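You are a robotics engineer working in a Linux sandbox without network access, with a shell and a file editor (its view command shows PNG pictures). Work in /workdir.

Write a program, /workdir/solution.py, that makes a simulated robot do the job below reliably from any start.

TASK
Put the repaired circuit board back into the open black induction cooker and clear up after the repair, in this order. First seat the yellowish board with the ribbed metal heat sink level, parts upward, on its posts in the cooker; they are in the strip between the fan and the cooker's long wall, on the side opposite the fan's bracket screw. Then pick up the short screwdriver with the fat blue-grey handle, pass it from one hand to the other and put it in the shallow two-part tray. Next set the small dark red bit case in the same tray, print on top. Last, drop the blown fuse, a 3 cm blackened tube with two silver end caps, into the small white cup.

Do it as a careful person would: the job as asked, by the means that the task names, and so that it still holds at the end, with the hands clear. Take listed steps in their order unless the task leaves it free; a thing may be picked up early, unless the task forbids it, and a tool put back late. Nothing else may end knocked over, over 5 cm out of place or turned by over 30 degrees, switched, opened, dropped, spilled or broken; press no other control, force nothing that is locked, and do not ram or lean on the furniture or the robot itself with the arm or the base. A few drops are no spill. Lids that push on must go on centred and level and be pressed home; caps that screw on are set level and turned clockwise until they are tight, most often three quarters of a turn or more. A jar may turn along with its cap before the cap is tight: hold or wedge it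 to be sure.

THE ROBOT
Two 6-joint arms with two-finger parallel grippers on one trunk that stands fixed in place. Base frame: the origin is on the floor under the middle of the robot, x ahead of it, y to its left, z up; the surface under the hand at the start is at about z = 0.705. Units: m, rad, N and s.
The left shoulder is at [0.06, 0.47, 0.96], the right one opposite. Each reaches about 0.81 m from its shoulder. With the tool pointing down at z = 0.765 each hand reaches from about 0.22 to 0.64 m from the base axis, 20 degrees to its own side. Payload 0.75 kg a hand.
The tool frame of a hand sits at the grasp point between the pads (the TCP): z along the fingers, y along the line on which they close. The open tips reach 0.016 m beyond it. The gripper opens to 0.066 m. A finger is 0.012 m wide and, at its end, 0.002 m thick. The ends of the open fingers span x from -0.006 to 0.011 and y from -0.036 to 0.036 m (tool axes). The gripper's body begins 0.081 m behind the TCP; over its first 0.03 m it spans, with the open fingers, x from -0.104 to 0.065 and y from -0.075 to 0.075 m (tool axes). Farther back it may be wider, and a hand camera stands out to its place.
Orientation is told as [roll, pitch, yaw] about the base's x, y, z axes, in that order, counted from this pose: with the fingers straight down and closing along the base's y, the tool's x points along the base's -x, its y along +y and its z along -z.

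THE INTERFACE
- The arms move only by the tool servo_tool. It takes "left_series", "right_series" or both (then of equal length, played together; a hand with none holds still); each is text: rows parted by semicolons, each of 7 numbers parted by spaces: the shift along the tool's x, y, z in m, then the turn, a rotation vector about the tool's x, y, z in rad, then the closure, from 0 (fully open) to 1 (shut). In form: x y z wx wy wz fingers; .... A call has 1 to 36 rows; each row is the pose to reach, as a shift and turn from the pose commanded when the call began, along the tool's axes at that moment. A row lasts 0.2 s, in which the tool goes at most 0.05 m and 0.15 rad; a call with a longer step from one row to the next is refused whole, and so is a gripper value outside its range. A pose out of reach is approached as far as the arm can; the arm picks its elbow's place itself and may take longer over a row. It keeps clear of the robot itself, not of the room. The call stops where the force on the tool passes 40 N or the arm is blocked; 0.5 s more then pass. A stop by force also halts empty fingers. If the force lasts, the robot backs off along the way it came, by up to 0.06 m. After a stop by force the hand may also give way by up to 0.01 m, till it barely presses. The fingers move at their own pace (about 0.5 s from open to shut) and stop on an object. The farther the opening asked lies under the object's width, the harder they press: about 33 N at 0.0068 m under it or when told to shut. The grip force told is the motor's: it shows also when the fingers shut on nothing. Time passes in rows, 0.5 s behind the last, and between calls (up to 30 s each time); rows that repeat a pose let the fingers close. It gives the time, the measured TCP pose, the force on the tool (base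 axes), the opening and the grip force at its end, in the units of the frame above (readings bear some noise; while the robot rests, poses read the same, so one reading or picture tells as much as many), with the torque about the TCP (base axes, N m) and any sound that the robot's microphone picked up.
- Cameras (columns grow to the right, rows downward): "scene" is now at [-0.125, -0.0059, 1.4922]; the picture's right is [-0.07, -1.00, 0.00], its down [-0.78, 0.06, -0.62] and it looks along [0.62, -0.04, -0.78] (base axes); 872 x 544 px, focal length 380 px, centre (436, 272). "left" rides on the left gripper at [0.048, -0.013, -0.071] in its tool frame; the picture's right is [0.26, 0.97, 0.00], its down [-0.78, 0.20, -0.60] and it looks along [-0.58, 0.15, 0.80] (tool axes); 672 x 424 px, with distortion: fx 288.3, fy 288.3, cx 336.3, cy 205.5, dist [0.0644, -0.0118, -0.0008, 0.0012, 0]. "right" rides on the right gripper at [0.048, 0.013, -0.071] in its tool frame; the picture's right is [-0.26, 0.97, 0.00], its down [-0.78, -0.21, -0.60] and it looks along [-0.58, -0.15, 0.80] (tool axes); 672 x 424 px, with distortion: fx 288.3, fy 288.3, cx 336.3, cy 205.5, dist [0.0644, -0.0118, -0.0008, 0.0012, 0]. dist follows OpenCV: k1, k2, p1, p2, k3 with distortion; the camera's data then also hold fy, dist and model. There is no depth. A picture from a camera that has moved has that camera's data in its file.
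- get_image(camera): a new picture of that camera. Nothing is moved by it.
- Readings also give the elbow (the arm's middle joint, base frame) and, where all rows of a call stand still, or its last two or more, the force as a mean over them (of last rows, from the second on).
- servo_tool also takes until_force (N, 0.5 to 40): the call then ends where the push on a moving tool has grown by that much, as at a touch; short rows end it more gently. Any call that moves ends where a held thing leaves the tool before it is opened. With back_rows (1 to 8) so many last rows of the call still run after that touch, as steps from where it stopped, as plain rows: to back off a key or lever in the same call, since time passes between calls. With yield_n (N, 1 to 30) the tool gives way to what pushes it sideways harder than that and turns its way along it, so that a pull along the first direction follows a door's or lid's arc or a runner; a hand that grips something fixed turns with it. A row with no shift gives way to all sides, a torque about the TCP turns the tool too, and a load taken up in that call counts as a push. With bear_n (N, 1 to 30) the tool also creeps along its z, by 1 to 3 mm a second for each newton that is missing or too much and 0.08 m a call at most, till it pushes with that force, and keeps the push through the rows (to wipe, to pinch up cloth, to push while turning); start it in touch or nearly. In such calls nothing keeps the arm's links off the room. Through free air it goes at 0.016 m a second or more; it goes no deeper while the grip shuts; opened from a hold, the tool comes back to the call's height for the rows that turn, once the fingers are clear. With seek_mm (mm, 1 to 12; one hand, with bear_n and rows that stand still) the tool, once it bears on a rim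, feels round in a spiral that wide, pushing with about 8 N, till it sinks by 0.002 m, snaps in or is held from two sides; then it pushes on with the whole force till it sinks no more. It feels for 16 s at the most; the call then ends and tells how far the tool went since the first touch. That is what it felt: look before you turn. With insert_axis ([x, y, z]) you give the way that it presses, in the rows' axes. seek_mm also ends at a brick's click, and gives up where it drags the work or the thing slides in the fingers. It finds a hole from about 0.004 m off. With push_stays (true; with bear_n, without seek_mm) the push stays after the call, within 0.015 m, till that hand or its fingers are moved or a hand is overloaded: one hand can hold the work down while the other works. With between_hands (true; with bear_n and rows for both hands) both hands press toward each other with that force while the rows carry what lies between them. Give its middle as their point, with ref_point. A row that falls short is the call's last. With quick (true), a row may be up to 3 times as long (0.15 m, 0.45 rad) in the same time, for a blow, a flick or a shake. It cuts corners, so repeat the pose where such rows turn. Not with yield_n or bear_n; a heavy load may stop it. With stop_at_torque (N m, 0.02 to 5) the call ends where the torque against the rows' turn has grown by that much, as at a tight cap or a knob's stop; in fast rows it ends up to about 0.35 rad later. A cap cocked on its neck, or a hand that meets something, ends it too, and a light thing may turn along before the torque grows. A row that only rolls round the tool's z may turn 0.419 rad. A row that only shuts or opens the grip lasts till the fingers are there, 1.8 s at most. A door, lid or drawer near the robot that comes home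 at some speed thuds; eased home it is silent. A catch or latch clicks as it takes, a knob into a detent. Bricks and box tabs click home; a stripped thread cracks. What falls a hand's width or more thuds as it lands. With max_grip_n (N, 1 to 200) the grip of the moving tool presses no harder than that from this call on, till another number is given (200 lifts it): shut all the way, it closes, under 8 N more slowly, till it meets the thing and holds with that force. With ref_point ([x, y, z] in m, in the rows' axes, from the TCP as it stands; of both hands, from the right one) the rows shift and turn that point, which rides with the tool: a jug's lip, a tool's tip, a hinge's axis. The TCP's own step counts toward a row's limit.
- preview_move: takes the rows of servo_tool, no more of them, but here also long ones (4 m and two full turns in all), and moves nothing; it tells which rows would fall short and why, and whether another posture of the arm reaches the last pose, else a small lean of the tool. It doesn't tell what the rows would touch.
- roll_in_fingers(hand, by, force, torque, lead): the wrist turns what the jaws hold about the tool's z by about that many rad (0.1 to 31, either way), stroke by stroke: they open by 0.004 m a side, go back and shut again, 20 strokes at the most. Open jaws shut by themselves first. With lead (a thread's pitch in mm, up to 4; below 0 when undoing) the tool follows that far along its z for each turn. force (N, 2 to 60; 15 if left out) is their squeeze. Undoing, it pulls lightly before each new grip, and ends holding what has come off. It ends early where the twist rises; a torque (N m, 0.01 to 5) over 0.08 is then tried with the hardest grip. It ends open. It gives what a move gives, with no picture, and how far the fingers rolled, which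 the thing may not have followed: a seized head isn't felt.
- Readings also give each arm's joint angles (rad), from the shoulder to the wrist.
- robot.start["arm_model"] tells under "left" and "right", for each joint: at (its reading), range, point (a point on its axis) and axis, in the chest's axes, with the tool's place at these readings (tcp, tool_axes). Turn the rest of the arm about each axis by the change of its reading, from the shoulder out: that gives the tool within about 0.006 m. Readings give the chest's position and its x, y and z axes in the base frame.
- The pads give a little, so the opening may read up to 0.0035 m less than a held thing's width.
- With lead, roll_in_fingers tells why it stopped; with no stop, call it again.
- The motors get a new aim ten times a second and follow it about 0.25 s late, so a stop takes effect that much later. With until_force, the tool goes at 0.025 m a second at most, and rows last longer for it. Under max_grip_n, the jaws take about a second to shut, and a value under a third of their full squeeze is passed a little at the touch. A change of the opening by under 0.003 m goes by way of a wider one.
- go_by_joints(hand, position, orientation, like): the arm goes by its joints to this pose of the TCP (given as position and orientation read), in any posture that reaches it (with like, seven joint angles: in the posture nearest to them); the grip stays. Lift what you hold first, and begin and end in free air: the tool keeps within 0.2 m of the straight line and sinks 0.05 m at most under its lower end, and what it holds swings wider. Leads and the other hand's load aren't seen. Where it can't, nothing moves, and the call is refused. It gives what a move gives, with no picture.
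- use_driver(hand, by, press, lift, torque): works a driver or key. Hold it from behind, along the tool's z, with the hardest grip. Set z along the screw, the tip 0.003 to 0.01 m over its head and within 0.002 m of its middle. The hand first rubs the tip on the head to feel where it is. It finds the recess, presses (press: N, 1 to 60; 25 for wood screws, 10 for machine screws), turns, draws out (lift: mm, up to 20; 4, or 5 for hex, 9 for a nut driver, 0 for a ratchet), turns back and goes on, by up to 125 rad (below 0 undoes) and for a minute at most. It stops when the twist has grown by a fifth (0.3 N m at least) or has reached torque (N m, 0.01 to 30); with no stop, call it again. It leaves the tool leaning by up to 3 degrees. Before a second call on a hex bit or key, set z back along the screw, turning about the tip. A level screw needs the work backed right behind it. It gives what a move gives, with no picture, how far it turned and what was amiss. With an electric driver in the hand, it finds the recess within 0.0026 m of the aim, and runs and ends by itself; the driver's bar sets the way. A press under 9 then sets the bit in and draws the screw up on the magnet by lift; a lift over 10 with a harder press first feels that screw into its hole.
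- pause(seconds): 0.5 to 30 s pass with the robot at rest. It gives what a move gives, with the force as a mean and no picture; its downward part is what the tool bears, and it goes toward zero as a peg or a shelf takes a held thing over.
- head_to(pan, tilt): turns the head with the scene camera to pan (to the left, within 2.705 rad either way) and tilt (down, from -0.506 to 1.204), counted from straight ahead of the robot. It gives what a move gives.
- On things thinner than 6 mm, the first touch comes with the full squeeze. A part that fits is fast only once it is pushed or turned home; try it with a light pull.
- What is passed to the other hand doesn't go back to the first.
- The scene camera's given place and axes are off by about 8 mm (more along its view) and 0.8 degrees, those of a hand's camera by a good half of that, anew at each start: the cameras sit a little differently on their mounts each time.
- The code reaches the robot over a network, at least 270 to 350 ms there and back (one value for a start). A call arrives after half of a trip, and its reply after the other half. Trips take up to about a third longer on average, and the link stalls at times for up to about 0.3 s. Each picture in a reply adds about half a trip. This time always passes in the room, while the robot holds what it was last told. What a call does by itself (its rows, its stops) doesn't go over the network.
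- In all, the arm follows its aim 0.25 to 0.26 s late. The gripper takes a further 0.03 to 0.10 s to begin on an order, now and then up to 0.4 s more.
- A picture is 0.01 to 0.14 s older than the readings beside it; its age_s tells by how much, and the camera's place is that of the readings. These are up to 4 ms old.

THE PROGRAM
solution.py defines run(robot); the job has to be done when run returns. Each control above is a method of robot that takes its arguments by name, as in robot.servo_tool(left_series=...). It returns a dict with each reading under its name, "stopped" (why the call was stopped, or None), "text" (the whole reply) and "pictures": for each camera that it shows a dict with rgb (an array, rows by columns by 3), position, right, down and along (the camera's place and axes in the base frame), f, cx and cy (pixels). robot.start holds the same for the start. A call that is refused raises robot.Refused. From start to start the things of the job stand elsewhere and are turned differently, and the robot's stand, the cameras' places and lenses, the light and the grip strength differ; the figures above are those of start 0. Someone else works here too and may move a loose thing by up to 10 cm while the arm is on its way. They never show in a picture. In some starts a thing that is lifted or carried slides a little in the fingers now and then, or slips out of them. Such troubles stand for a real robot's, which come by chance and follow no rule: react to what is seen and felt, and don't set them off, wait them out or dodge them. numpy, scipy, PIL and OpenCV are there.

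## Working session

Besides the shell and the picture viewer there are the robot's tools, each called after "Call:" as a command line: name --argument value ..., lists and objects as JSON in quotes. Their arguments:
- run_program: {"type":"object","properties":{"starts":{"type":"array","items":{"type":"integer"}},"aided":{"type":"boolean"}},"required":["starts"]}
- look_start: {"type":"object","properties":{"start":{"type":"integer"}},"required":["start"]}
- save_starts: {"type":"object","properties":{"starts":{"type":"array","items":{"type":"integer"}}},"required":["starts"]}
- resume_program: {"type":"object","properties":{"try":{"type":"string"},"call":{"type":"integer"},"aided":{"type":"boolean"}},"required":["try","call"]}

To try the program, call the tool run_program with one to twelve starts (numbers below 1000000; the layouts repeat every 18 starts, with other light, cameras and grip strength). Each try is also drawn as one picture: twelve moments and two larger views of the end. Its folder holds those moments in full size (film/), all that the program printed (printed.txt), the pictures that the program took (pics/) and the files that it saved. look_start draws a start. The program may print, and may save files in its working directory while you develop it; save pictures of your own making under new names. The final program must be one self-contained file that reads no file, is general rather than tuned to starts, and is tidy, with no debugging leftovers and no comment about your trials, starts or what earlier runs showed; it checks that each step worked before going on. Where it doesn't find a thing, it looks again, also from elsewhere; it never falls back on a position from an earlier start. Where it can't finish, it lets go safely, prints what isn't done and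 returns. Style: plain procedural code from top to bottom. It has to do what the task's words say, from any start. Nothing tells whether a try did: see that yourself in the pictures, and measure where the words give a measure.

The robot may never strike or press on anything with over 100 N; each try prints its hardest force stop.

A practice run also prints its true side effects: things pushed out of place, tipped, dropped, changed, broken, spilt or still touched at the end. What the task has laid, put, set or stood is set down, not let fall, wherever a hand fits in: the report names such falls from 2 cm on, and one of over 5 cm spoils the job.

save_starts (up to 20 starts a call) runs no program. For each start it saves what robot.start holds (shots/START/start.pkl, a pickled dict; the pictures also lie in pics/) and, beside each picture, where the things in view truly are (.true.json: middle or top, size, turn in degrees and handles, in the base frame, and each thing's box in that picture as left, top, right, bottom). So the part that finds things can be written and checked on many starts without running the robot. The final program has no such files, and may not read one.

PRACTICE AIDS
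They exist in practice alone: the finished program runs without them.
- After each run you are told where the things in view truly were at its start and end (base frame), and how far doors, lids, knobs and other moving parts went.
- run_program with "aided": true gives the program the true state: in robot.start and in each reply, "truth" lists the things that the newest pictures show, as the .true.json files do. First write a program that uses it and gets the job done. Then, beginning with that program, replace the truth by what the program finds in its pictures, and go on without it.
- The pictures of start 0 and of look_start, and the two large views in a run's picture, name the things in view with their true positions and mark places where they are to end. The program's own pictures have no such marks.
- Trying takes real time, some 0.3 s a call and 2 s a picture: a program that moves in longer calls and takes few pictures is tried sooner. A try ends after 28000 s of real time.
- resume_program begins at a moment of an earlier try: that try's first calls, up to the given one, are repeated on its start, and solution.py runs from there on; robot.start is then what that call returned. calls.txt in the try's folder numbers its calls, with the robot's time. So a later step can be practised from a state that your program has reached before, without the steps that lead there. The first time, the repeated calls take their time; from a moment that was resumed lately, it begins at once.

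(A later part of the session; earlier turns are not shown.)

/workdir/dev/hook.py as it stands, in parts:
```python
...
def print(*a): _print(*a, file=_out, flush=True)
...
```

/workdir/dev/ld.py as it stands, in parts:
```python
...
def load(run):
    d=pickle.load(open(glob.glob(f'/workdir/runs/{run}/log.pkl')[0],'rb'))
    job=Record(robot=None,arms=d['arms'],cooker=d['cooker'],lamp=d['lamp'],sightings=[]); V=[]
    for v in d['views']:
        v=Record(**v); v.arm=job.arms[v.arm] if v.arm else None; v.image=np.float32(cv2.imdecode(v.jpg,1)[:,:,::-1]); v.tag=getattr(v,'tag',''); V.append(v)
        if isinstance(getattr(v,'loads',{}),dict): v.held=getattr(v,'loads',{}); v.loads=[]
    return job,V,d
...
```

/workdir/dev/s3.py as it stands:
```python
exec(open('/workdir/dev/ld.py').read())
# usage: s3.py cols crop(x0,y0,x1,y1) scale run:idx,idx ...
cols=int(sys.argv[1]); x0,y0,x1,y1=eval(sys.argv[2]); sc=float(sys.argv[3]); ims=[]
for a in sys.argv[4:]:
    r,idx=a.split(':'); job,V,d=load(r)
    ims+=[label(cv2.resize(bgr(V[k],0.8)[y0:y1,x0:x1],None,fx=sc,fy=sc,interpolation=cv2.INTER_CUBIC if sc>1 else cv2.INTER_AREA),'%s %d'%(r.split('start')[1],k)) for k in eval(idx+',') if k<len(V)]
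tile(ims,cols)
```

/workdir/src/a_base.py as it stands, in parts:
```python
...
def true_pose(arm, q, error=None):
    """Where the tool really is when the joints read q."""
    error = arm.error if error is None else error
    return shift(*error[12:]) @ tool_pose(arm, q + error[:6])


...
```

Call:
run_program --starts '[180,183,185,187,190,191,195,197]' --aided true

```text
start 180: the program ran to its end; ended at 606 s after 203 calls; force stops 0; side effects: none; picture: runs/016_start180/film.png
truly, at the start (base frame, m): cooker circuit board middle [0.446, -0.029, 0.756], turned -116.0 degrees; cooker's board posts top [0.491, 0.015, 0.715], turned -88.0 degrees; stubby screwdriver middle [0.372, 0.218, 0.717], turned -90.0 degrees; sorting tray middle [0.45, -0.23, 0.716], turned -90.0 degrees; dark red bit case middle [0.349, -0.221, 0.713], turned -18.0 degrees; blackened fuse middle [0.38, 0.139, 0.716], turned -90.0 degrees; parts washing cup middle [0.59, 0.19, 0.73], turned -90.0 degrees; fan bracket screw middle [0.317, 0.023, 0.729], turned -88.0 degrees; induction cooker base middle [0.398, 0.084, 0.725], turned -88.0 degrees; cooker fan rotor middle [0.381, 0.016, 0.718], turned to -0.0 degrees (shut 0.0, open 360.0); black-tipped tester probe middle [0.336, -0.11, 0.716], turned 3.0 degrees; red-tipped tester probe middle [0.338, -0.123, 0.716], turned 3.0 degrees; flat steel bar middle [0.312, -0.122, 0.708], turned -178.0 degrees; lamp shade middle [0.605, -0.242, 1.047], turned to -0.0 degrees (shut -25.0, open 25.0); digital multimeter dial middle [0.453, 0.317, 0.743], turned to -0.0 degrees (shut 0.0, open 135.0); red meter probe middle [0.319, 0.305, 0.71], turned 176.0 degrees
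truly, at the end (base frame, m): cooker circuit board middle [0.493, 0.016, 0.728], turned -88.0 degrees; cooker's board posts top [0.491, 0.015, 0.715], turned -88.0 degrees; stubby screwdriver middle [0.449, -0.265, 0.717], turned 171.0 degrees; sorting tray middle [0.452, -0.226, 0.716], turned -91.0 degrees; dark red bit case middle [0.446, -0.188, 0.716], turned -41.0 degrees; blackened fuse middle [0.594, 0.191, 0.712], turned -20.0 degrees; parts washing cup middle [0.589, 0.191, 0.73], turned -90.0 degrees; cooker mains cord middle [0.292, 0.37, 0.752]; stiff wire offcut middle [0.316, 0.375, 0.755], turned -5.0 degrees; stiff wire offcut middle [0.329, 0.379, 0.757], turned 53.0 degrees; stiff wire offcut middle [0.307, 0.398, 0.753], turned -9.0 degrees; stiff wire offcut middle [0.311, 0.393, 0.747], turned 128.0 degrees; turntable motor middle [0.326, 0.415, 0.757], turned -81.0 degrees; relay middle [0.312, 0.365, 0.74], turned -103.0 degrees; bridge rectifier middle [0.281, 0.389, 0.734], turned -119.0 degrees; fan motor middle [0.289, -0.32, 0.726], turned -70.0 degrees
truly, parts that move: cooker fan rotor turns from 0 (shut) to 360 (open) degrees: -0 at the start, -0 to -0 on the way, -0 at the end; lamp shade turns from -25 (shut) to 25 (open) degrees: -0 at the start, -0 to -0 on the way, -0 at the end; digital multimeter dial turns from 0 (shut) to 135 (open) degrees: -0 at the start, -0 to -0 on the way, -0 at the end; torch switch slides from 0 (shut) to 5 (open) mm: 0 at the start, 0 to 0 on the way, 0 at the end; lamp switch slides from 0 (shut) to 8 (open) mm: 8 at the start, 8 to 8 on the way, 8 at the end; small fan rotor turns from 0 (shut) to 360 (open) degrees: 0 at the start, 0 to 0 on the way, 0 at the end

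start 183: the program ran to its end; ended at 573 s after 193 calls; force stops 0; side effects: none; picture: runs/016_start183/film.png
truly, at the start (base frame, m): cooker circuit board middle [0.496, -0.029, 0.756], turned -116.0 degrees; stubby screwdriver middle [0.422, 0.218, 0.717], turned -90.0 degrees; sorting tray middle [0.502, -0.218, 0.716], turned 21.0 degrees; dark red bit case middle [0.355, -0.186, 0.713], turned -129.0 degrees; blackened fuse middle [0.43, 0.139, 0.716], turned -90.0 degrees; parts washing cup middle [0.64, 0.19, 0.73], turned -90.0 degrees; fan bracket screw middle [0.367, 0.023, 0.729], turned -88.0 degrees; black-tipped tester probe middle [0.386, -0.11, 0.716], turned 3.0 degrees; red-tipped tester probe middle [0.388, -0.123, 0.716], turned 3.0 degrees; induction cooker base middle [0.448, 0.084, 0.725], turned -88.0 degrees; flat steel bar middle [0.362, -0.122, 0.708], turned -178.0 degrees; lamp shade middle [0.655, -0.242, 1.047], turned to -0.0 degrees (shut -25.0, open 25.0); cooker fan rotor middle [0.431, 0.016, 0.718], turned to -0.0 degrees (shut 0.0, open 360.0); cooker mains cord middle [0.342, 0.37, 0.752]; red meter probe middle [0.369, 0.305, 0.71], turned 176.0 degrees; stiff wire offcut middle [0.366, 0.375, 0.755], turned -5.0 degrees
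truly, at the end (base frame, m): cooker circuit board middle [0.54, 0.014, 0.728], turned -88.0 degrees; cooker's board posts top [0.541, 0.015, 0.715], turned -88.0 degrees; stubby screwdriver middle [0.544, -0.208, 0.717], turned -36.0 degrees; sorting tray middle [0.506, -0.215, 0.716], turned 21.0 degrees; dark red bit case middle [0.475, -0.227, 0.716], turned -160.0 degrees; blackened fuse middle [0.643, 0.194, 0.712], turned -23.0 degrees; parts washing cup middle [0.64, 0.19, 0.73], turned -90.0 degrees; cooker mains cord middle [0.342, 0.37, 0.752]; stiff wire offcut middle [0.366, 0.375, 0.755], turned -5.0 degrees; stiff wire offcut middle [0.357, 0.398, 0.753], turned -9.0 degrees; stiff wire offcut middle [0.379, 0.379, 0.757], turned 53.0 degrees; bridge rectifier middle [0.331, 0.389, 0.734], turned -119.0 degrees; stiff wire offcut middle [0.361, 0.393, 0.747], turned 128.0 degrees; relay middle [0.362, 0.365, 0.74], turned -103.0 degrees; turntable motor middle [0.376, 0.415, 0.757], turned -81.0 degrees; fan motor middle [0.339, -0.32, 0.726], turned -70.0 degrees
truly, parts that move: lamp shade turns from -25 (shut) to 25 (open) degrees: -0 at the start, -0 to -0 on the way, -0 at the end; cooker fan rotor turns from 0 (shut) to 360 (open) degrees: -0 at the start, -0 to -0 on the way, -0 at the end; digital multimeter dial turns from 0 (shut) to 135 (open) degrees: -0 at the start, -0 to -0 on the way, -0 at the end; torch switch slides from 0 (shut) to 5 (open) mm: 0 at the start, 0 to 0 on the way, 0 at the end; lamp switch slides from 0 (shut) to 8 (open) mm: 8 at the start, 8 to 8 on the way, 8 at the end; small fan rotor turns from 0 (shut) to 360 (open) degrees: 0 at the start, 0 to 0 on the way, 0 at the end

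start 185: the program ran to its end; ended at 998 s after 296 calls; force stops 0; side effects: none; picture: runs/016_start185/film.png
truly, at the start (base frame, m): cooker circuit board middle [0.496, 0.021, 0.756], turned -116.0 degrees; cooker's board posts top [0.541, 0.065, 0.715], turned -88.0 degrees; stubby screwdriver middle [0.422, 0.268, 0.717], turned -90.0 degrees; sorting tray middle [0.548, -0.162, 0.716], turned -100.0 degrees; dark red bit case middle [0.438, -0.129, 0.713], turned -41.0 degrees; blackened fuse middle [0.43, 0.189, 0.716], turned -90.0 degrees; parts washing cup middle [0.64, 0.24, 0.73], turned -90.0 degrees; red-tipped tester probe middle [0.388, -0.073, 0.716], turned 3.0 degrees; black-tipped tester probe middle [0.386, -0.06, 0.716], turned 3.0 degrees; flat steel bar middle [0.362, -0.072, 0.708], turned -178.0 degrees; fan bracket screw middle [0.367, 0.073, 0.729], turned -88.0 degrees; fan motor middle [0.339, -0.27, 0.726], turned -70.0 degrees; cooker fan rotor middle [0.431, 0.066, 0.718], turned to -0.0 degrees (shut 0.0, open 360.0); lamp shade middle [0.655, -0.192, 1.047], turned to -0.0 degrees (shut -25.0, open 25.0); red tester lead middle [0.476, -0.262, 0.734]; black tester lead middle [0.461, -0.273, 0.731]
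truly, at the end (base frame, m): cooker circuit board middle [0.541, 0.066, 0.728], turned -88.0 degrees; cooker's board posts top [0.541, 0.065, 0.715], turned -88.0 degrees; stubby screwdriver middle [0.545, -0.2, 0.717], turned -40.0 degrees; sorting tray middle [0.547, -0.162, 0.716], turned -100.0 degrees; dark red bit case middle [0.556, -0.123, 0.716], turned -9.0 degrees; blackened fuse middle [0.636, 0.244, 0.712], turned -98.0 degrees; parts washing cup middle [0.64, 0.24, 0.73], turned -90.0 degrees; cooker mains cord middle [0.342, 0.42, 0.752]; stiff wire offcut middle [0.366, 0.425, 0.755], turned -5.0 degrees; relay middle [0.362, 0.415, 0.74], turned -103.0 degrees; stiff wire offcut middle [0.379, 0.429, 0.757], turned 53.0 degrees; stiff wire offcut middle [0.357, 0.448, 0.753], turned -9.0 degrees; bridge rectifier middle [0.331, 0.439, 0.734], turned -119.0 degrees; stiff wire offcut middle [0.361, 0.443, 0.747], turned 128.0 degrees; fan motor middle [0.339, -0.27, 0.726], turned -70.0 degrees; turntable motor middle [0.376, 0.465, 0.757], turned -81.0 degrees
truly, parts that move: cooker fan rotor turns from 0 (shut) to 360 (open) degrees: -0 at the start, -0 to -0 on the way, 0 at the end; lamp shade turns from -25 (shut) to 25 (open) degrees: -0 at the start, -0 to -0 on the way, -0 at the end; torch switch slides from 0 (shut) to 5 (open) mm: 0 at the start, 0 to 0 on the way, 0 at the end; digital multimeter dial turns from 0 (shut) to 135 (open) degrees: -0 at the start, -0 to -0 on the way, -0 at the end; clamp meter jaw lever turns from 0 (shut) to 24 (open) degrees: -0 at the start, -0 to -0 on the way, -0 at the end; lamp switch slides from 0 (shut) to 8 (open) mm: 8 at the start, 8 to 8 on the way, 8 at the end; small fan rotor turns from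 0 (shut) to 360 (open) degrees: 0 at the start, 0 to 0 on the way, 0 at the end

start 187: the program ran to its end; ended at 548 s after 190 calls; force stops 0; side effects: none; picture: runs/016_start187/film.png
truly, at the start (base frame, m): cooker circuit board middle [0.496, -0.079, 0.756], turned -116.0 degrees; stubby screwdriver middle [0.422, 0.168, 0.717], turned -90.0 degrees; sorting tray middle [0.538, -0.255, 0.716], turned -83.0 degrees; dark red bit case middle [0.331, -0.273, 0.713], turned 53.0 degrees; blackened fuse middle [0.43, 0.089, 0.716], turned -90.0 degrees; parts washing cup middle [0.64, 0.14, 0.73], turned -90.0 degrees; red-tipped tester probe middle [0.388, -0.173, 0.716], turned 3.0 degrees; black-tipped tester probe middle [0.386, -0.16, 0.716], turned 3.0 degrees; flat steel bar middle [0.362, -0.172, 0.708], turned -178.0 degrees; fan bracket screw middle [0.367, -0.027, 0.729], turned -88.0 degrees; cooker fan rotor middle [0.431, -0.034, 0.718], turned to 0.0 degrees (shut 0.0, open 360.0); lamp shade middle [0.655, -0.292, 1.047], turned to -0.0 degrees (shut -25.0, open 25.0); fan motor middle [0.339, -0.37, 0.726], turned -70.0 degrees; black tester lead middle [0.461, -0.373, 0.731]; red tester lead middle [0.472, -0.365, 0.729]; induction cooker base middle [0.448, 0.034, 0.725], turned -88.0 degrees
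truly, at the end (base frame, m): cooker circuit board middle [0.539, -0.035, 0.728], turned -88.0 degrees; cooker's board posts top [0.541, -0.035, 0.715], turned -88.0 degrees; stubby screwdriver middle [0.538, -0.213, 0.717], turned 37.0 degrees; sorting tray middle [0.537, -0.253, 0.716], turned -83.0 degrees; dark red bit case middle [0.536, -0.287, 0.716], turned -22.0 degrees; blackened fuse middle [0.633, 0.137, 0.712], turned -58.0 degrees; parts washing cup middle [0.638, 0.139, 0.73], turned -92.0 degrees; cooker mains cord middle [0.342, 0.32, 0.752]; stiff wire offcut middle [0.357, 0.348, 0.753], turned -9.0 degrees; stiff wire offcut middle [0.366, 0.325, 0.755], turned -5.0 degrees; stiff wire offcut middle [0.361, 0.343, 0.747], turned 128.0 degrees; turntable motor middle [0.376, 0.365, 0.757], turned -81.0 degrees; bridge rectifier middle [0.331, 0.339, 0.734], turned -119.0 degrees; stiff wire offcut middle [0.379, 0.329, 0.757], turned 53.0 degrees; ceramic terminal middle [0.35, 0.373, 0.737], turned 143.0 degrees; relay middle [0.362, 0.315, 0.74], turned -103.0 degrees
truly, parts that move: cooker fan rotor turns from 0 (shut) to 360 (open) degrees: 0 at the start, 0 to 0 on the way, -0 at the end; lamp shade turns from -25 (shut) to 25 (open) degrees: -0 at the start, -0 to -0 on the way, -0 at the end; digital multimeter dial turns from 0 (shut) to 135 (open) degrees: -0 at the start, -0 to -0 on the way, -0 at the end; torch switch slides from 0 (shut) to 5 (open) mm: 0 at the start, 0 to 0 on the way, 0 at the end; lamp switch slides from 0 (shut) to 8 (open) mm: 8 at the start, 8 to 8 on the way, 8 at the end; small fan rotor turns from 0 (shut) to 360 (open) degrees: 0 at the start, 0 to 0 on the way, 0 at the end

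start 190: the program ran to its end; ended at 572 s after 195 calls; force stops 0; side effects: none; picture: runs/016_start190/film.png
truly, at the start (base frame, m): cooker circuit board middle [0.446, 0.021, 0.756], turned -116.0 degrees; cooker's board posts top [0.491, 0.065, 0.715], turned -88.0 degrees; stubby screwdriver middle [0.372, 0.268, 0.717], turned -90.0 degrees; sorting tray middle [0.45, -0.18, 0.716], turned -90.0 degrees; dark red bit case middle [0.356, -0.167, 0.713], turned 86.0 degrees; blackened fuse middle [0.38, 0.189, 0.716], turned -90.0 degrees; parts washing cup middle [0.59, 0.24, 0.73], turned -90.0 degrees; induction cooker base middle [0.398, 0.134, 0.725], turned -88.0 degrees; lamp shade middle [0.605, -0.192, 1.047], turned to -0.0 degrees (shut -25.0, open 25.0); digital multimeter dial middle [0.453, 0.367, 0.743], turned to -0.0 degrees (shut 0.0, open 135.0); cooker fan rotor middle [0.381, 0.066, 0.718], turned to -0.0 degrees (shut 0.0, open 360.0); red meter probe middle [0.319, 0.355, 0.71], turned 176.0 degrees; black meter probe middle [0.324, 0.363, 0.71], turned 174.0 degrees; digital multimeter middle [0.469, 0.383, 0.743], turned 6.0 degrees; stiff wire offcut middle [0.316, 0.425, 0.755], turned -5.0 degrees; red meter lead middle [0.439, 0.432, 0.77]
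truly, at the end (base frame, m): cooker circuit board middle [0.492, 0.063, 0.728], turned -88.0 degrees; cooker's board posts top [0.491, 0.065, 0.715], turned -88.0 degrees; stubby screwdriver middle [0.449, -0.192, 0.717], turned 170.0 degrees; sorting tray middle [0.45, -0.177, 0.716], turned -89.0 degrees; dark red bit case middle [0.451, -0.139, 0.716], turned 150.0 degrees; blackened fuse middle [0.584, 0.243, 0.712], turned 40.0 degrees; parts washing cup middle [0.59, 0.24, 0.73], turned -90.0 degrees; cooker mains cord middle [0.292, 0.42, 0.752]; stiff wire offcut middle [0.316, 0.425, 0.755], turned -5.0 degrees; stiff wire offcut middle [0.329, 0.429, 0.757], turned 53.0 degrees; relay middle [0.312, 0.415, 0.74], turned -103.0 degrees; stiff wire offcut middle [0.307, 0.448, 0.753], turned -9.0 degrees; stiff wire offcut middle [0.311, 0.443, 0.747], turned 128.0 degrees; bridge rectifier middle [0.281, 0.439, 0.734], turned -119.0 degrees; fan motor middle [0.289, -0.27, 0.726], turned -70.0 degrees; turntable motor middle [0.326, 0.465, 0.757], turned -81.0 degrees
truly, parts that move: lamp shade turns from -25 (shut) to 25 (open) degrees: -0 at the start, -0 to -0 on the way, -0 at the end; digital multimeter dial turns from 0 (shut) to 135 (open) degrees: -0 at the start, -0 to -0 on the way, -0 at the end; cooker fan rotor turns from 0 (shut) to 360 (open) degrees: -0 at the start, -0 to -0 on the way, 0 at the end; torch switch slides from 0 (shut) to 5 (open) mm: 0 at the start, 0 to 0 on the way, 0 at the end; clamp meter jaw lever turns from 0 (shut) to 24 (open) degrees: -0 at the start, -0 to -0 on the way, -0 at the end; small fan rotor turns from 0 (shut) to 360 (open) degrees: 0 at the start, 0 to 0 on the way, 0 at the end

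start 191: the program ran to its end; ended at 557 s after 192 calls; force stops 0; side effects: none; picture: runs/016_start191/film.png
truly, at the start (base frame, m): cooker circuit board middle [0.496, -0.079, 0.756], turned -116.0 degrees; stubby screwdriver middle [0.422, 0.168, 0.717], turned -90.0 degrees; sorting tray middle [0.513, -0.287, 0.716], turned -6.0 degrees; dark red bit case middle [0.347, -0.247, 0.713], turned 56.0 degrees; blackened fuse middle [0.43, 0.089, 0.716], turned -90.0 degrees; parts washing cup middle [0.642, 0.121, 0.73], turned 172.0 degrees; lamp shade middle [0.655, -0.292, 1.047], turned to -0.0 degrees (shut -25.0, open 25.0); fan bracket screw middle [0.367, -0.027, 0.729], turned -88.0 degrees; red-tipped tester probe middle [0.388, -0.173, 0.716], turned 3.0 degrees; black-tipped tester probe middle [0.386, -0.16, 0.716], turned 3.0 degrees; induction cooker base middle [0.448, 0.034, 0.725], turned -88.0 degrees; flat steel bar middle [0.362, -0.172, 0.708], turned -178.0 degrees; cooker fan rotor middle [0.431, -0.034, 0.718], turned to -0.0 degrees (shut 0.0, open 360.0); fan motor middle [0.339, -0.37, 0.726], turned -70.0 degrees; cooker mains cord middle [0.342, 0.32, 0.752]; red meter probe middle [0.369, 0.255, 0.71], turned 176.0 degrees
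truly, at the end (base frame, m): cooker circuit board middle [0.542, -0.034, 0.728], turned -88.0 degrees; cooker's board posts top [0.541, -0.035, 0.715], turned -88.0 degrees; stubby screwdriver middle [0.553, -0.286, 0.717], turned 112.0 degrees; sorting tray middle [0.513, -0.287, 0.716], turned -6.0 degrees; dark red bit case middle [0.479, -0.281, 0.716], turned -5.0 degrees; blackened fuse middle [0.627, 0.124, 0.712], turned -105.0 degrees; parts washing cup middle [0.637, 0.121, 0.73], turned 171.0 degrees; cooker mains cord middle [0.342, 0.32, 0.752]; stiff wire offcut middle [0.357, 0.348, 0.753], turned -9.0 degrees; stiff wire offcut middle [0.366, 0.325, 0.755], turned -5.0 degrees; bridge rectifier middle [0.331, 0.339, 0.734], turned -119.0 degrees; stiff wire offcut middle [0.361, 0.343, 0.747], turned 128.0 degrees; turntable motor middle [0.376, 0.365, 0.757], turned -81.0 degrees; stiff wire offcut middle [0.379, 0.329, 0.757], turned 53.0 degrees; ceramic terminal middle [0.35, 0.373, 0.737], turned 143.0 degrees; relay middle [0.362, 0.315, 0.74], turned -103.0 degrees
truly, parts that move: lamp shade turns from -25 (shut) to 25 (open) degrees: -0 at the start, -0 to -0 on the way, -0 at the end; cooker fan rotor turns from 0 (shut) to 360 (open) degrees: -0 at the start, -0 to -0 on the way, -0 at the end; digital multimeter dial turns from 0 (shut) to 135 (open) degrees: -0 at the start, -0 to -0 on the way, -0 at the end; torch switch slides from 0 (shut) to 5 (open) mm: 0 at the start, 0 to 0 on the way, 0 at the end; lamp switch slides from 0 (shut) to 8 (open) mm: 8 at the start, 8 to 8 on the way, 8 at the end; small fan rotor turns from 0 (shut) to 360 (open) degrees: 0 at the start, 0 to 0 on the way, 0 at the end; needle multimeter dial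 turns from 0 (shut) to 80 (open) degrees: 0 at the start, 0 to 0 on the way, 0 at the end; clamp meter jaw lever turns from 0 (shut) to 24 (open) degrees: -0 at the start, -0 to -0 on the way, -0 at the end

start 195: the program ran to its end; ended at 583 s after 196 calls; force stops 0; side effects: none; picture: runs/016_start195/film.png
truly, at the start (base frame, m): cooker circuit board middle [0.446, 0.021, 0.756], turned -116.0 degrees; cooker's board posts top [0.491, 0.065, 0.715], turned -88.0 degrees; stubby screwdriver middle [0.372, 0.268, 0.717], turned -90.0 degrees; sorting tray middle [0.447, -0.175, 0.716], turned -178.0 degrees; dark red bit case middle [0.291, -0.121, 0.713], turned -21.0 degrees; blackened fuse middle [0.38, 0.189, 0.716], turned -90.0 degrees; parts washing cup middle [0.59, 0.24, 0.73], turned -90.0 degrees; lamp shade middle [0.605, -0.192, 1.047], turned to -0.0 degrees (shut -25.0, open 25.0); red-tipped tester probe middle [0.338, -0.073, 0.716], turned 3.0 degrees; black-tipped tester probe middle [0.336, -0.06, 0.716], turned 3.0 degrees; flat steel bar middle [0.312, -0.072, 0.708], turned -178.0 degrees; fan bracket screw middle [0.317, 0.073, 0.729], turned -88.0 degrees; fan motor middle [0.289, -0.27, 0.726], turned -70.0 degrees; red tester lead middle [0.426, -0.262, 0.734]; black tester lead middle [0.411, -0.273, 0.731]; induction cooker base middle [0.398, 0.134, 0.725], turned -88.0 degrees
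truly, at the end (base frame, m): cooker circuit board middle [0.491, 0.064, 0.728], turned -89.0 degrees; cooker's board posts top [0.491, 0.065, 0.715], turned -88.0 degrees; stubby screwdriver middle [0.485, -0.181, 0.717], turned -114.0 degrees; sorting tray middle [0.449, -0.175, 0.716], turned -178.0 degrees; dark red bit case middle [0.415, -0.167, 0.716], turned 122.0 degrees; blackened fuse middle [0.594, 0.24, 0.712], turned -29.0 degrees; parts washing cup middle [0.59, 0.24, 0.73], turned -90.0 degrees; cooker mains cord middle [0.292, 0.42, 0.752]; stiff wire offcut middle [0.316, 0.425, 0.755], turned -5.0 degrees; stiff wire offcut middle [0.329, 0.429, 0.757], turned 53.0 degrees; relay middle [0.312, 0.415, 0.74], turned -103.0 degrees; stiff wire offcut middle [0.307, 0.448, 0.753], turned -9.0 degrees; stiff wire offcut middle [0.311, 0.443, 0.747], turned 128.0 degrees; bridge rectifier middle [0.281, 0.439, 0.734], turned -119.0 degrees; turntable motor middle [0.326, 0.465, 0.757], turned -81.0 degrees; fan motor middle [0.289, -0.27, 0.726], turned -70.0 degrees
truly, parts that move: lamp shade turns from -25 (shut) to 25 (open) degrees: -0 at the start, -0 to -0 on the way, -0 at the end; cooker fan rotor turns from 0 (shut) to 360 (open) degrees: -0 at the start, -0 to -0 on the way, -0 at the end; torch switch slides from 0 (shut) to 5 (open) mm: 0 at the start, 0 to 0 on the way, 0 at the end; digital multimeter dial turns from 0 (shut) to 135 (open) degrees: -0 at the start, -0 to -0 on the way, -0 at the end; clamp meter jaw lever turns from 0 (shut) to 24 (open) degrees: -0 at the start, -0 to -0 on the way, -0 at the end; small fan rotor turns from 0 (shut) to 360 (open) degrees: 0 at the start, 0 to 0 on the way, 0 at the end

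start 197: the program ran to its end; ended at 557 s after 195 calls; force stops 0; side effects: none; picture: runs/016_start197/film.png
truly, at the start (base frame, m): cooker circuit board middle [0.496, 0.021, 0.756], turned -116.0 degrees; cooker's board posts top [0.541, 0.065, 0.715], turned -88.0 degrees; stubby screwdriver middle [0.422, 0.268, 0.717], turned -90.0 degrees; sorting tray middle [0.561, -0.162, 0.716], turned -102.0 degrees; dark red bit case middle [0.458, -0.132, 0.713], turned -101.0 degrees; blackened fuse middle [0.43, 0.189, 0.716], turned -90.0 degrees; parts washing cup middle [0.64, 0.24, 0.73], turned -90.0 degrees; digital multimeter dial middle [0.503, 0.367, 0.743], turned to -0.0 degrees (shut 0.0, open 135.0); red meter lead middle [0.489, 0.432, 0.77]; digital multimeter middle [0.519, 0.383, 0.743], turned 6.0 degrees; stiff wire offcut middle [0.366, 0.425, 0.755], turned -5.0 degrees; stiff wire offcut middle [0.379, 0.429, 0.757], turned 53.0 degrees; black meter lead middle [0.468, 0.458, 0.774]; red meter probe middle [0.369, 0.355, 0.71], turned 176.0 degrees; capacitor middle [0.392, 0.415, 0.737], turned 105.0 degrees; black meter probe middle [0.374, 0.363, 0.71], turned 174.0 degrees
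truly, at the end (base frame, m): cooker circuit board middle [0.542, 0.064, 0.728], turned -88.0 degrees; cooker's board posts top [0.541, 0.065, 0.715], turned -88.0 degrees; stubby screwdriver middle [0.559, -0.2, 0.717], turned 20.0 degrees; sorting tray middle [0.561, -0.162, 0.716], turned -102.0 degrees; dark red bit case middle [0.572, -0.129, 0.716], turned 150.0 degrees; blackened fuse middle [0.645, 0.239, 0.712], turned -19.0 degrees; parts washing cup middle [0.64, 0.24, 0.73], turned -90.0 degrees; cooker mains cord middle [0.342, 0.42, 0.752]; stiff wire offcut middle [0.366, 0.425, 0.755], turned -5.0 degrees; fan motor middle [0.339, -0.27, 0.726], turned -70.0 degrees; bridge rectifier middle [0.331, 0.439, 0.734], turned -119.0 degrees; stiff wire offcut middle [0.357, 0.448, 0.753], turned -9.0 degrees; relay middle [0.362, 0.415, 0.74], turned -103.0 degrees; stiff wire offcut middle [0.379, 0.429, 0.757], turned 53.0 degrees; stiff wire offcut middle [0.361, 0.443, 0.747], turned 128.0 degrees; capacitor middle [0.332, 0.461, 0.738], turned -38.0 degrees
truly, parts that move: digital multimeter dial turns from 0 (shut) to 135 (open) degrees: -0 at the start, -0 to -0 on the way, -0 at the end; cooker fan rotor turns from 0 (shut) to 360 (open) degrees: -0 at the start, -0 to -0 on the way, 0 at the end; torch switch slides from 0 (shut) to 5 (open) mm: 0 at the start, 0 to 0 on the way, 0 at the end; clamp meter jaw lever turns from 0 (shut) to 24 (open) degrees: -0 at the start, -0 to -0 on the way, -0 at the end; lamp switch slides from 0 (shut) to 8 (open) mm: 8 at the start, 8 to 8 on the way, 8 at the end; small fan rotor turns from 0 (shut) to 360 (open) degrees: 0 at the start, 0 to 0 on the way, 0 at the end
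```

```bash
cd /workdir; python dev/rep.py 016
```

```text
### 180 L0 
   | | bo:73 c65 Hr26.7 bo:78 | tr:71 sc:55 c55 Hl17.0 Hr19.5 c45 
   !MOVED sorting tray v29-30 [0.002 0.004 0.   ] yaw -1 tilt 0
   sc:30 sc:51 | bi:73 tr:68 c62 Hr28.9 c59 bi:66 | cu:64 fu:61 c63 Hl4.7 c48 cu:55 in |  t605
### 183 L3 
   | | bo:65 c49 Hr26.8 (held@18 3.1 -0.8 -6.6) (feel@18 0.47: -0.6 -4.2 3.1|-0.8) bo:68 | tr:70 sc:54 c53 Hl17.2 Hr19.5 c54 
   !MOVED sorting tray v29-30 [0.004 0.003 0.   ] yaw 0 tilt 0
   sc:47 | bi:69 tr:61 c63 Hr29.2 c53 bi:53 | cu:59 fu:61 c55 Hl5.2 c57 cu:59 in |  t572
### 185 L5 
   | | bo:72 c63 Hl26.7 bo:75 | tr:76 sc:56 c60 Hl17.3 
   !A setback in passing the screwdriver into the tray: the screwdriver slipped out of the left hand.
   
   !stop: v29 stopped in row 1 (left hand): the held thing left the tool; the commanded pose is now the measured one [-0.5   0.49  1.83 -0.21  0.76  1.22]
   
   !MOVED stubby screwdriver v28-29 [-0.009 -0.053  0.   ] yaw 3 tilt 3
   tr:73 sc:41 sc+:55 c63 Hl17.0 Hr19.3 
   !MOVED blackened fuse v33-34 [ 0.001 -0.002 -0.001] yaw 27 tilt 16
   c50 sc:41 tr:67 c51 Hr20.0 c57 sc:39 sc:41 tr:69 
   !A setback in passing the screwdriver into the tray: the right hand cannot reach the screwdriver.
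   sc:19 sc:18 sc:24 sc:16 sc:20 sc:30 sc:45 | bi:75 tr:67 c78 Hr29.0 c50 bi:62 | cu:64 fu:74 c71 Hl5.0 c61 cu:62 in |  t998
### 187 L7 
   | | bo:71 c58 Hr26.5 bo:74 | tr:81 sc:58 c53 Hl17.3 Hr19.1 c69 sc:42 | bi:68 tr:79 c58 Hr28.9 c60 bi:62 | cu:60 fu:62 c67 Hl5.0 c57 cu:66 empty in |  t547
### 190 L10 
   | | bo:74 c64 Hl26.5 bo:80 | tr:71 sc:59 c50 Hl17.6 Hr19.0 (held@29 1.8 -1.6 -4.3) c49 sc:48 | bi:80 tr:70 c56 Hr29.3 c53 bi:65 | cu:60 fu:64 c67 Hl5.2 (held@45 -3.7 1.5 -0.2) c54 cu:61 in |  t571
### 191 L11 
   | | bo:73 c63 Hr26.4 bo:78 | tr:69 sc:52 c45 Hl17.0 Hr19.5 c39 sc:65 | bi:73 tr:63 c61 Hr29.1 c54 bi:57 | cu:58 fu:62 c63 Hl5.1 c47 
   !MOVED parts washing cup v45-46 [-0.005  0.     0.   ] yaw -1 tilt 0
   cu:60 empty empty in |  t557
### 195 L15 
   | | bo:75 c62 Hl26.5 bo:80 | tr:80 sc:52 c53 Hl17.3 Hr19.1 (held@29 2.5 3.7 0.2) c42 sc:70 | bi:77 tr:70 c66 Hr29.0 c61 bi:75 | cu:57 fu:61 c52 Hl5.1 c63 cu:57 in |  t582
### 197 L17 
   | | bo:73 c60 Hl26.5 (feel@19 0.67: 0.2 -0.4 -1.3|-2.6) bo:75 | tr:75 sc:56 c56 Hl17.1 Hr19.3 (held@29 4.8 -2.0 1.1) c49 sc:54 | bi:76 tr:73 c69 Hr29.1 (held@37 -2.7 -0.3 4.7) c51 bi:62 | cu:63 fu:63 c62 Hl5.0 c60 cu:71 in |  t556
```

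```bash
cd /workdir; sed -n '/stow_screwdriver/,/stow_case/p' runs/016_start185/dev.txt | cut -c1-150; cat > dev/t9.py <<'E'
exec(open('/workdir/dev/ld.py').read())
job,V,d=load('016_start185')
for t,k,A,st in d['reads']:
    if 29<=k<=29: q=A['left'][0]; P=true_pose(job.arms['left'],q); print('%.1f'%t,k,P[:3,3]*100,'%.1f'%(A['left'][3]*1e3),A['left'][4],A['left'][1],(st or '')[:60])
E
python dev/t9.py; python dev/s3.py 3 "(100,0,572,300)" 1.05 015_start171:33 016_start185:28,35,36,37,42,43,44,45
```

```text
== stow_screwdriver v24 t207 real 434s cpu 75
 fit tray [0] 0.71 0.25 [-18.6 15.8 0.3 0 t0]
 fit tray [24] 0.75 [-0.8 0.4 -1.2 -0 t0]
 fit tray [25] 0.73 [-1.3 0.1 -1.0 -0 t0]
 fit tray [24, 25] 0.76 [-1.1 0.4 -1.1 -0 t0]
 place screwdriver -41 -4 -5 yaw -120 roll 0.15 pitch 0.00 lean 0.30
 fit screwdriver [26] 0.57 0.32 [0.4 -0.2 0.9 -1 t3]
 fit screwdriver [27] 0.56 [0.7 -0.6 -1.6 -1 t3]
 fit screwdriver [26, 27] 0.56 [0.6 0.1 -0.2 -1 t3]
 fit screwdriver [27] 0.21 0.21 [-15.6 37.4 -1.4 103 t3]
 fit screwdriver [26, 27] 0.26 [-35.8 38.9 21.5 111 t3]
 fit screwdriver [27] 0.25 0.20 [165.1 39.4 1.0 95 t3]
 fit screwdriver [26, 27] 0.15 [133.2 39.7 28.6 92 t3]
 confirm screwdriver v28 0.60 [0.6 0.1 -0.2 -1 t3] -> [0.5 -0.4 -0.3 -1 t3] 
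 hold l screwdriver v29 open 17.3 lean 0.05
A setback in passing the screwdriver into the tray: the screwdriver slipped out of the left hand.
stop: v29 stopped in row 1 (left hand): the held thing left the tool; the commanded pose is now the measured one [-0.5   0.49  1.83 -0.21  0.76  1.22]
  MOVED stubby screwdriver v28-29 [-0.009 -0.053  0.   ] yaw 3 tilt 3
 fit tray [29] 0.81 [-1.1 0.0 -1.4 0 t0]
 fit tray [30] 0.52 [-1.2 0.0 -0.9 -0 t0]
 fit tray [29, 30] 0.73 [-1.1 0.1 -1.1 -0 t0]
 place screwdriver -41 -2 -7 yaw -110 roll 0.00 pitch 0.00 lean 0.30
 fit screwdriver [31] 0.45 0.45 [1.7 -2.7 -2.4 -0 t3]
 fit screwdriver [32] 0.39 [-0.2 29.4 -0.1 177 t3]
 fit screwdriver [31, 32] 0.41 [-2.1 27.2 -1.2 -176 t3]
 fit screwdriver [32] 0.50 [0.9 -4.3 -4.5 -1 t3]
 fit screwdriver [31, 32] 0.55 [0.2 0.4 0.5 -1 t3]
 fit screwdriver [32] 0.19 0.18 [-47.1 62.2 -0.3 117 t3]
 confirm screwdriver v33 0.63 [0.2 0.4 0.5 -1 t3] -> [0.2 0.1 0.5 -1 t3] 
 hold l screwdriver v34 open 17.0 lean 0.05
 hold r screwdriver v34 open 19.3 lean 1.16
 place screwdriver -41 -2 -7 yaw -110 roll 0.00 pitch 0.00 lean 0.30
  held r screwdriver v34 true-mine (tool) -2.0 0.1 1.1 yaw -30/-30 tilt 134/1
  MOVED blackened fuse v33-34 [ 0.001 -0.002 -0.001] yaw 27 tilt 16
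 confirm tray v34 0.50 [-1.1 0.1 -1.1 -0 t0] -> [-0.8 0.5 -1.2 -0 t0] 
 fit screwdriver [35] 0.43 0.36 [-2.0 0.8 1.5 -1 t135]
 fit screwdriver [36] 0.36 0.17 [-2.1 0.3 1.3 0 t135]
 fit screwdriver [35, 36] 0.41 [-1.4 0.8 0.1 -1 t135]
 fit screwdriver [36] 0.24 0.21 [-27.1 16.7 3.1 171 t135]
 fit screwdriver [35, 36] 0.31 [-24.6 16.4 1.5 170 t135]
 fit screwdriver [36] 0.00 0.00 [-103.9 -61.7 1.4 -123 t135]
 fit screwdriver [35, 36] 0.31 [-105.6 -62.6 43.1 -154 t135]
 fit tray [37] 0.74 [-1.2 -0.4 -1.0 0 t0]
 fit tray [38] 0.51 [-1.1 -0.1 -0.7 -0 t0]
 fit tray [37, 38] 0.67 [-1.2 -0.3 -0.8 -0 t0]
 confirm screwdriver v39 0.51 [-1.4 0.8 0.1 -1 t135] -> [-1.5 0.8 0.1 -1 t135] 
 hold r screwdriver v40 open 20.0 lean 0.31
 place screwdriver -37 -2 -9 yaw -120 roll 0.30 pitch 0.00 lean 0.00
  held r screwdriver v40 true-mine (tool) -1.6 0.2 0.8 yaw -40/-40 tilt 135/17
 confirm tray v40 0.57 [-1.2 -0.3 -0.8 -0 t0] -> [-1.0 -0.3 -0.8 -0 t0] 
 fit screwdriver [41] 0.46 0.37 [-1.8 1.4 1.2 -0 t135]
 fit screwdriver [42] 0.40 0.16 [-1.9 -1.7 1.3 -5 t135]
 fit screwdriver [41, 42] 0.39 [-1.2 1.2 -0.2 -1 t135]
 fit screwdriver [42] 0.30 [-20.0 21.0 -0.1 169 t135]
 fit screwdriver [41, 42] 0.34 [-21.7 20.8 1.5 171 t135]
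 fit screwdriver [42] 0.00 0.00 [-96.3 -67.6 -0.6 -122 t135]
 fit screwdriver [41, 42] 0.29 [-107.1 -65.6 41.9 -145 t135]
 fit screwdriver [43] 0.39 0.33 [175.8 -90.4 0.6 51 t135]
 fit screwdriver [44] 0.37 [181.4 -99.7 0.7 48 t135]
 fit screwdriver [43, 44] 0.41 [185.2 -97.0 -6.9 49 t135]
 fit screwdriver [44] 0.00 0.00 [46.5 4.6 0.1 13 t135]
 fit tray [45] 0.73 [-1.1 0.1 -1.3 0 t0]
 fit tray [46] 0.49 [-1.1 -0.0 -0.9 -0 t0]
 fit tray [45, 46] 0.69 [-1.1 0.2 -1.2 -0 t0]
A setback in passing the screwdriver into the tray: the right hand cannot reach the screwdriver.
 fit screwdriver [47] 0.38 0.30 [184.8 -95.6 -6.6 51 t135]
 fit screwdriver [48] 0.35 0.10 [200.1 -75.0 -6.7 51 t135]
 fit screwdriver [47, 48] 0.19 [175.7 -94.3 6.9 61 t135]
 fit screwdriver [48] 0.25 0.19 [146.7 -100.9 -9.0 -92 t135]
 fit screwdriver [47, 48] 0.21 [135.6 -141.5 28.1 -82 t135]
 fit screwdriver [49] 0.23 0.22 [188.2 -99.5 -7.0 49 t135]
 fit screwdriver [50] 0.34 0.29 [147.0 -135.8 -6.0 -52 t135]
 fit screwdriver [51] 0.22 [149.4 -125.7 -6.1 -79 t135]
 fit screwdriver [50, 51] 0.18 [145.0 -122.6 -4.4 -63 t135]
 fit screwdriver [52] 0.29 0.25 [210.0 -101.2 -6.5 49 t135]
 fit screwdriver [53] 0.33 0.23 [147.2 -135.0 -7.3 -62 t135]
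 fit screwdriver [54] 0.24 [150.9 -120.3 -8.3 -78 t135]
 fit screwdriver [53, 54] 0.24 [144.5 -127.6 -1.6 -72 t135]
 fit screwdriver [55] 0.36 0.25 [22.9 151.9 0.4 33 t135]
 fit screwdriver [56] 0.18 0.16 [58.7 184.3 0.9 44 t135]
 fit screwdriver [55, 56] 0.16 [17.7 161.2 20.0 42 t135]
 fit screwdriver [57] 0.39 0.35 [45.9 300.0 -0.2 -61 t135]
 fit screwdriver [58] 0.31 0.26 [47.8 330.1 4.1 -37 t135]
 fit screwdriver [57, 58] 0.20 [20.0 287.2 31.3 -55 t135]
 fit screwdriver [58] 0.41 0.39 [51.0 341.0 -0.8 121 t135]
 fit screwdriver [57, 58] 0.13 0.13 [40.3 334.8 15.7 122 t135]
 fit screwdriver [59] 0.33 0.33 [-158.9 322.9 0.0 -15 t135]
 fit screwdriver [60] 0.26 0.23 [-158.4 325.3 -1.0 -17 t135]
 fit screwdriver [59, 60] 0.30 [-159.0 323.0 0.1 -18 t135]
 fit screwdriver [60] 0.34 0.22 [-32.4 416.6 1.4 -88 t135]
 fit screwdriver [59, 60] 0.33 [-33.0 418.2 -0.9 -87 t135]
 fit screwdriver [61] 0.35 0.31 [67.2 537.6 0.2 124 t135]
 fit screwdriver [62] 0.51 0.34 [-1.8 0.8 0.0 -1 t135]
 fit screwdriver [63] 0.41 [-1.3 -0.9 -0.3 -5 t135]
 fit screwdriver [62, 63] 0.45 [-1.7 0.8 0.0 -1 t135]
 fit screwdriver [63] 0.25 0.12 [-21.9 21.2 1.1 169 t135]
 fit screwdriver [62, 63] 0.39 [-21.9 20.3 1.7 173 t135]
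== stow_case v64 t809 real 1661s cpu 385
298.1 29 [42.01 26.66 77.29] 31.4 0.1 [-3.6, 2.9, 5.3] 
299.4 29 [41.9  26.14 75.49] 31.4 0.2 [-9.0, 6.4, 5.1] 
300.9 29 [41.94 26.22 73.47] 31.4 0.1 [-10.2, 5.0, 6.2] 
302.0 29 [42.14 26.16 73.72] 31.4 0.1 [-2.7, 0.4, -6.4] 
303.1 29 [42.01 26.3  73.56] 31.4 0.0 [10.6, -7.8, -6.4] 
304.8 29 [41.74 26.52 72.38] 31.4 0.1 [-0.2, -0.9, 4.0] 
306.8 29 [41.78 26.53 72.35] 17.3 32.9 [5.5, -3.8, 7.5] 
309.9 29 [41.61 26.6  73.17] 17.3 33.2 [11.9, -6.4, -9.0] 
311.5 29 [41.8  24.32 73.7 ] 17.3 32.8 [-10.6, 6.9, 4.9] 
313.6 29 [41.81 24.15 79.09] 0.2 26.2 [-0.9, 0.9, -8.8] 
314.8 29 [41.87 24.15 79.46] 0.2 26.3 [-1.1, 1.1, 2.9] stopped in row 1 (left hand): the held thing left the tool; 
318.9 29 [25.16 34.18 96.  ] 0.2 25.7 [9.7, -5.0, -0.7] 
323.2 29 [24.98 34.23 96.03] 0.2 26.3 [10.6, -4.7, 0.1] 
```

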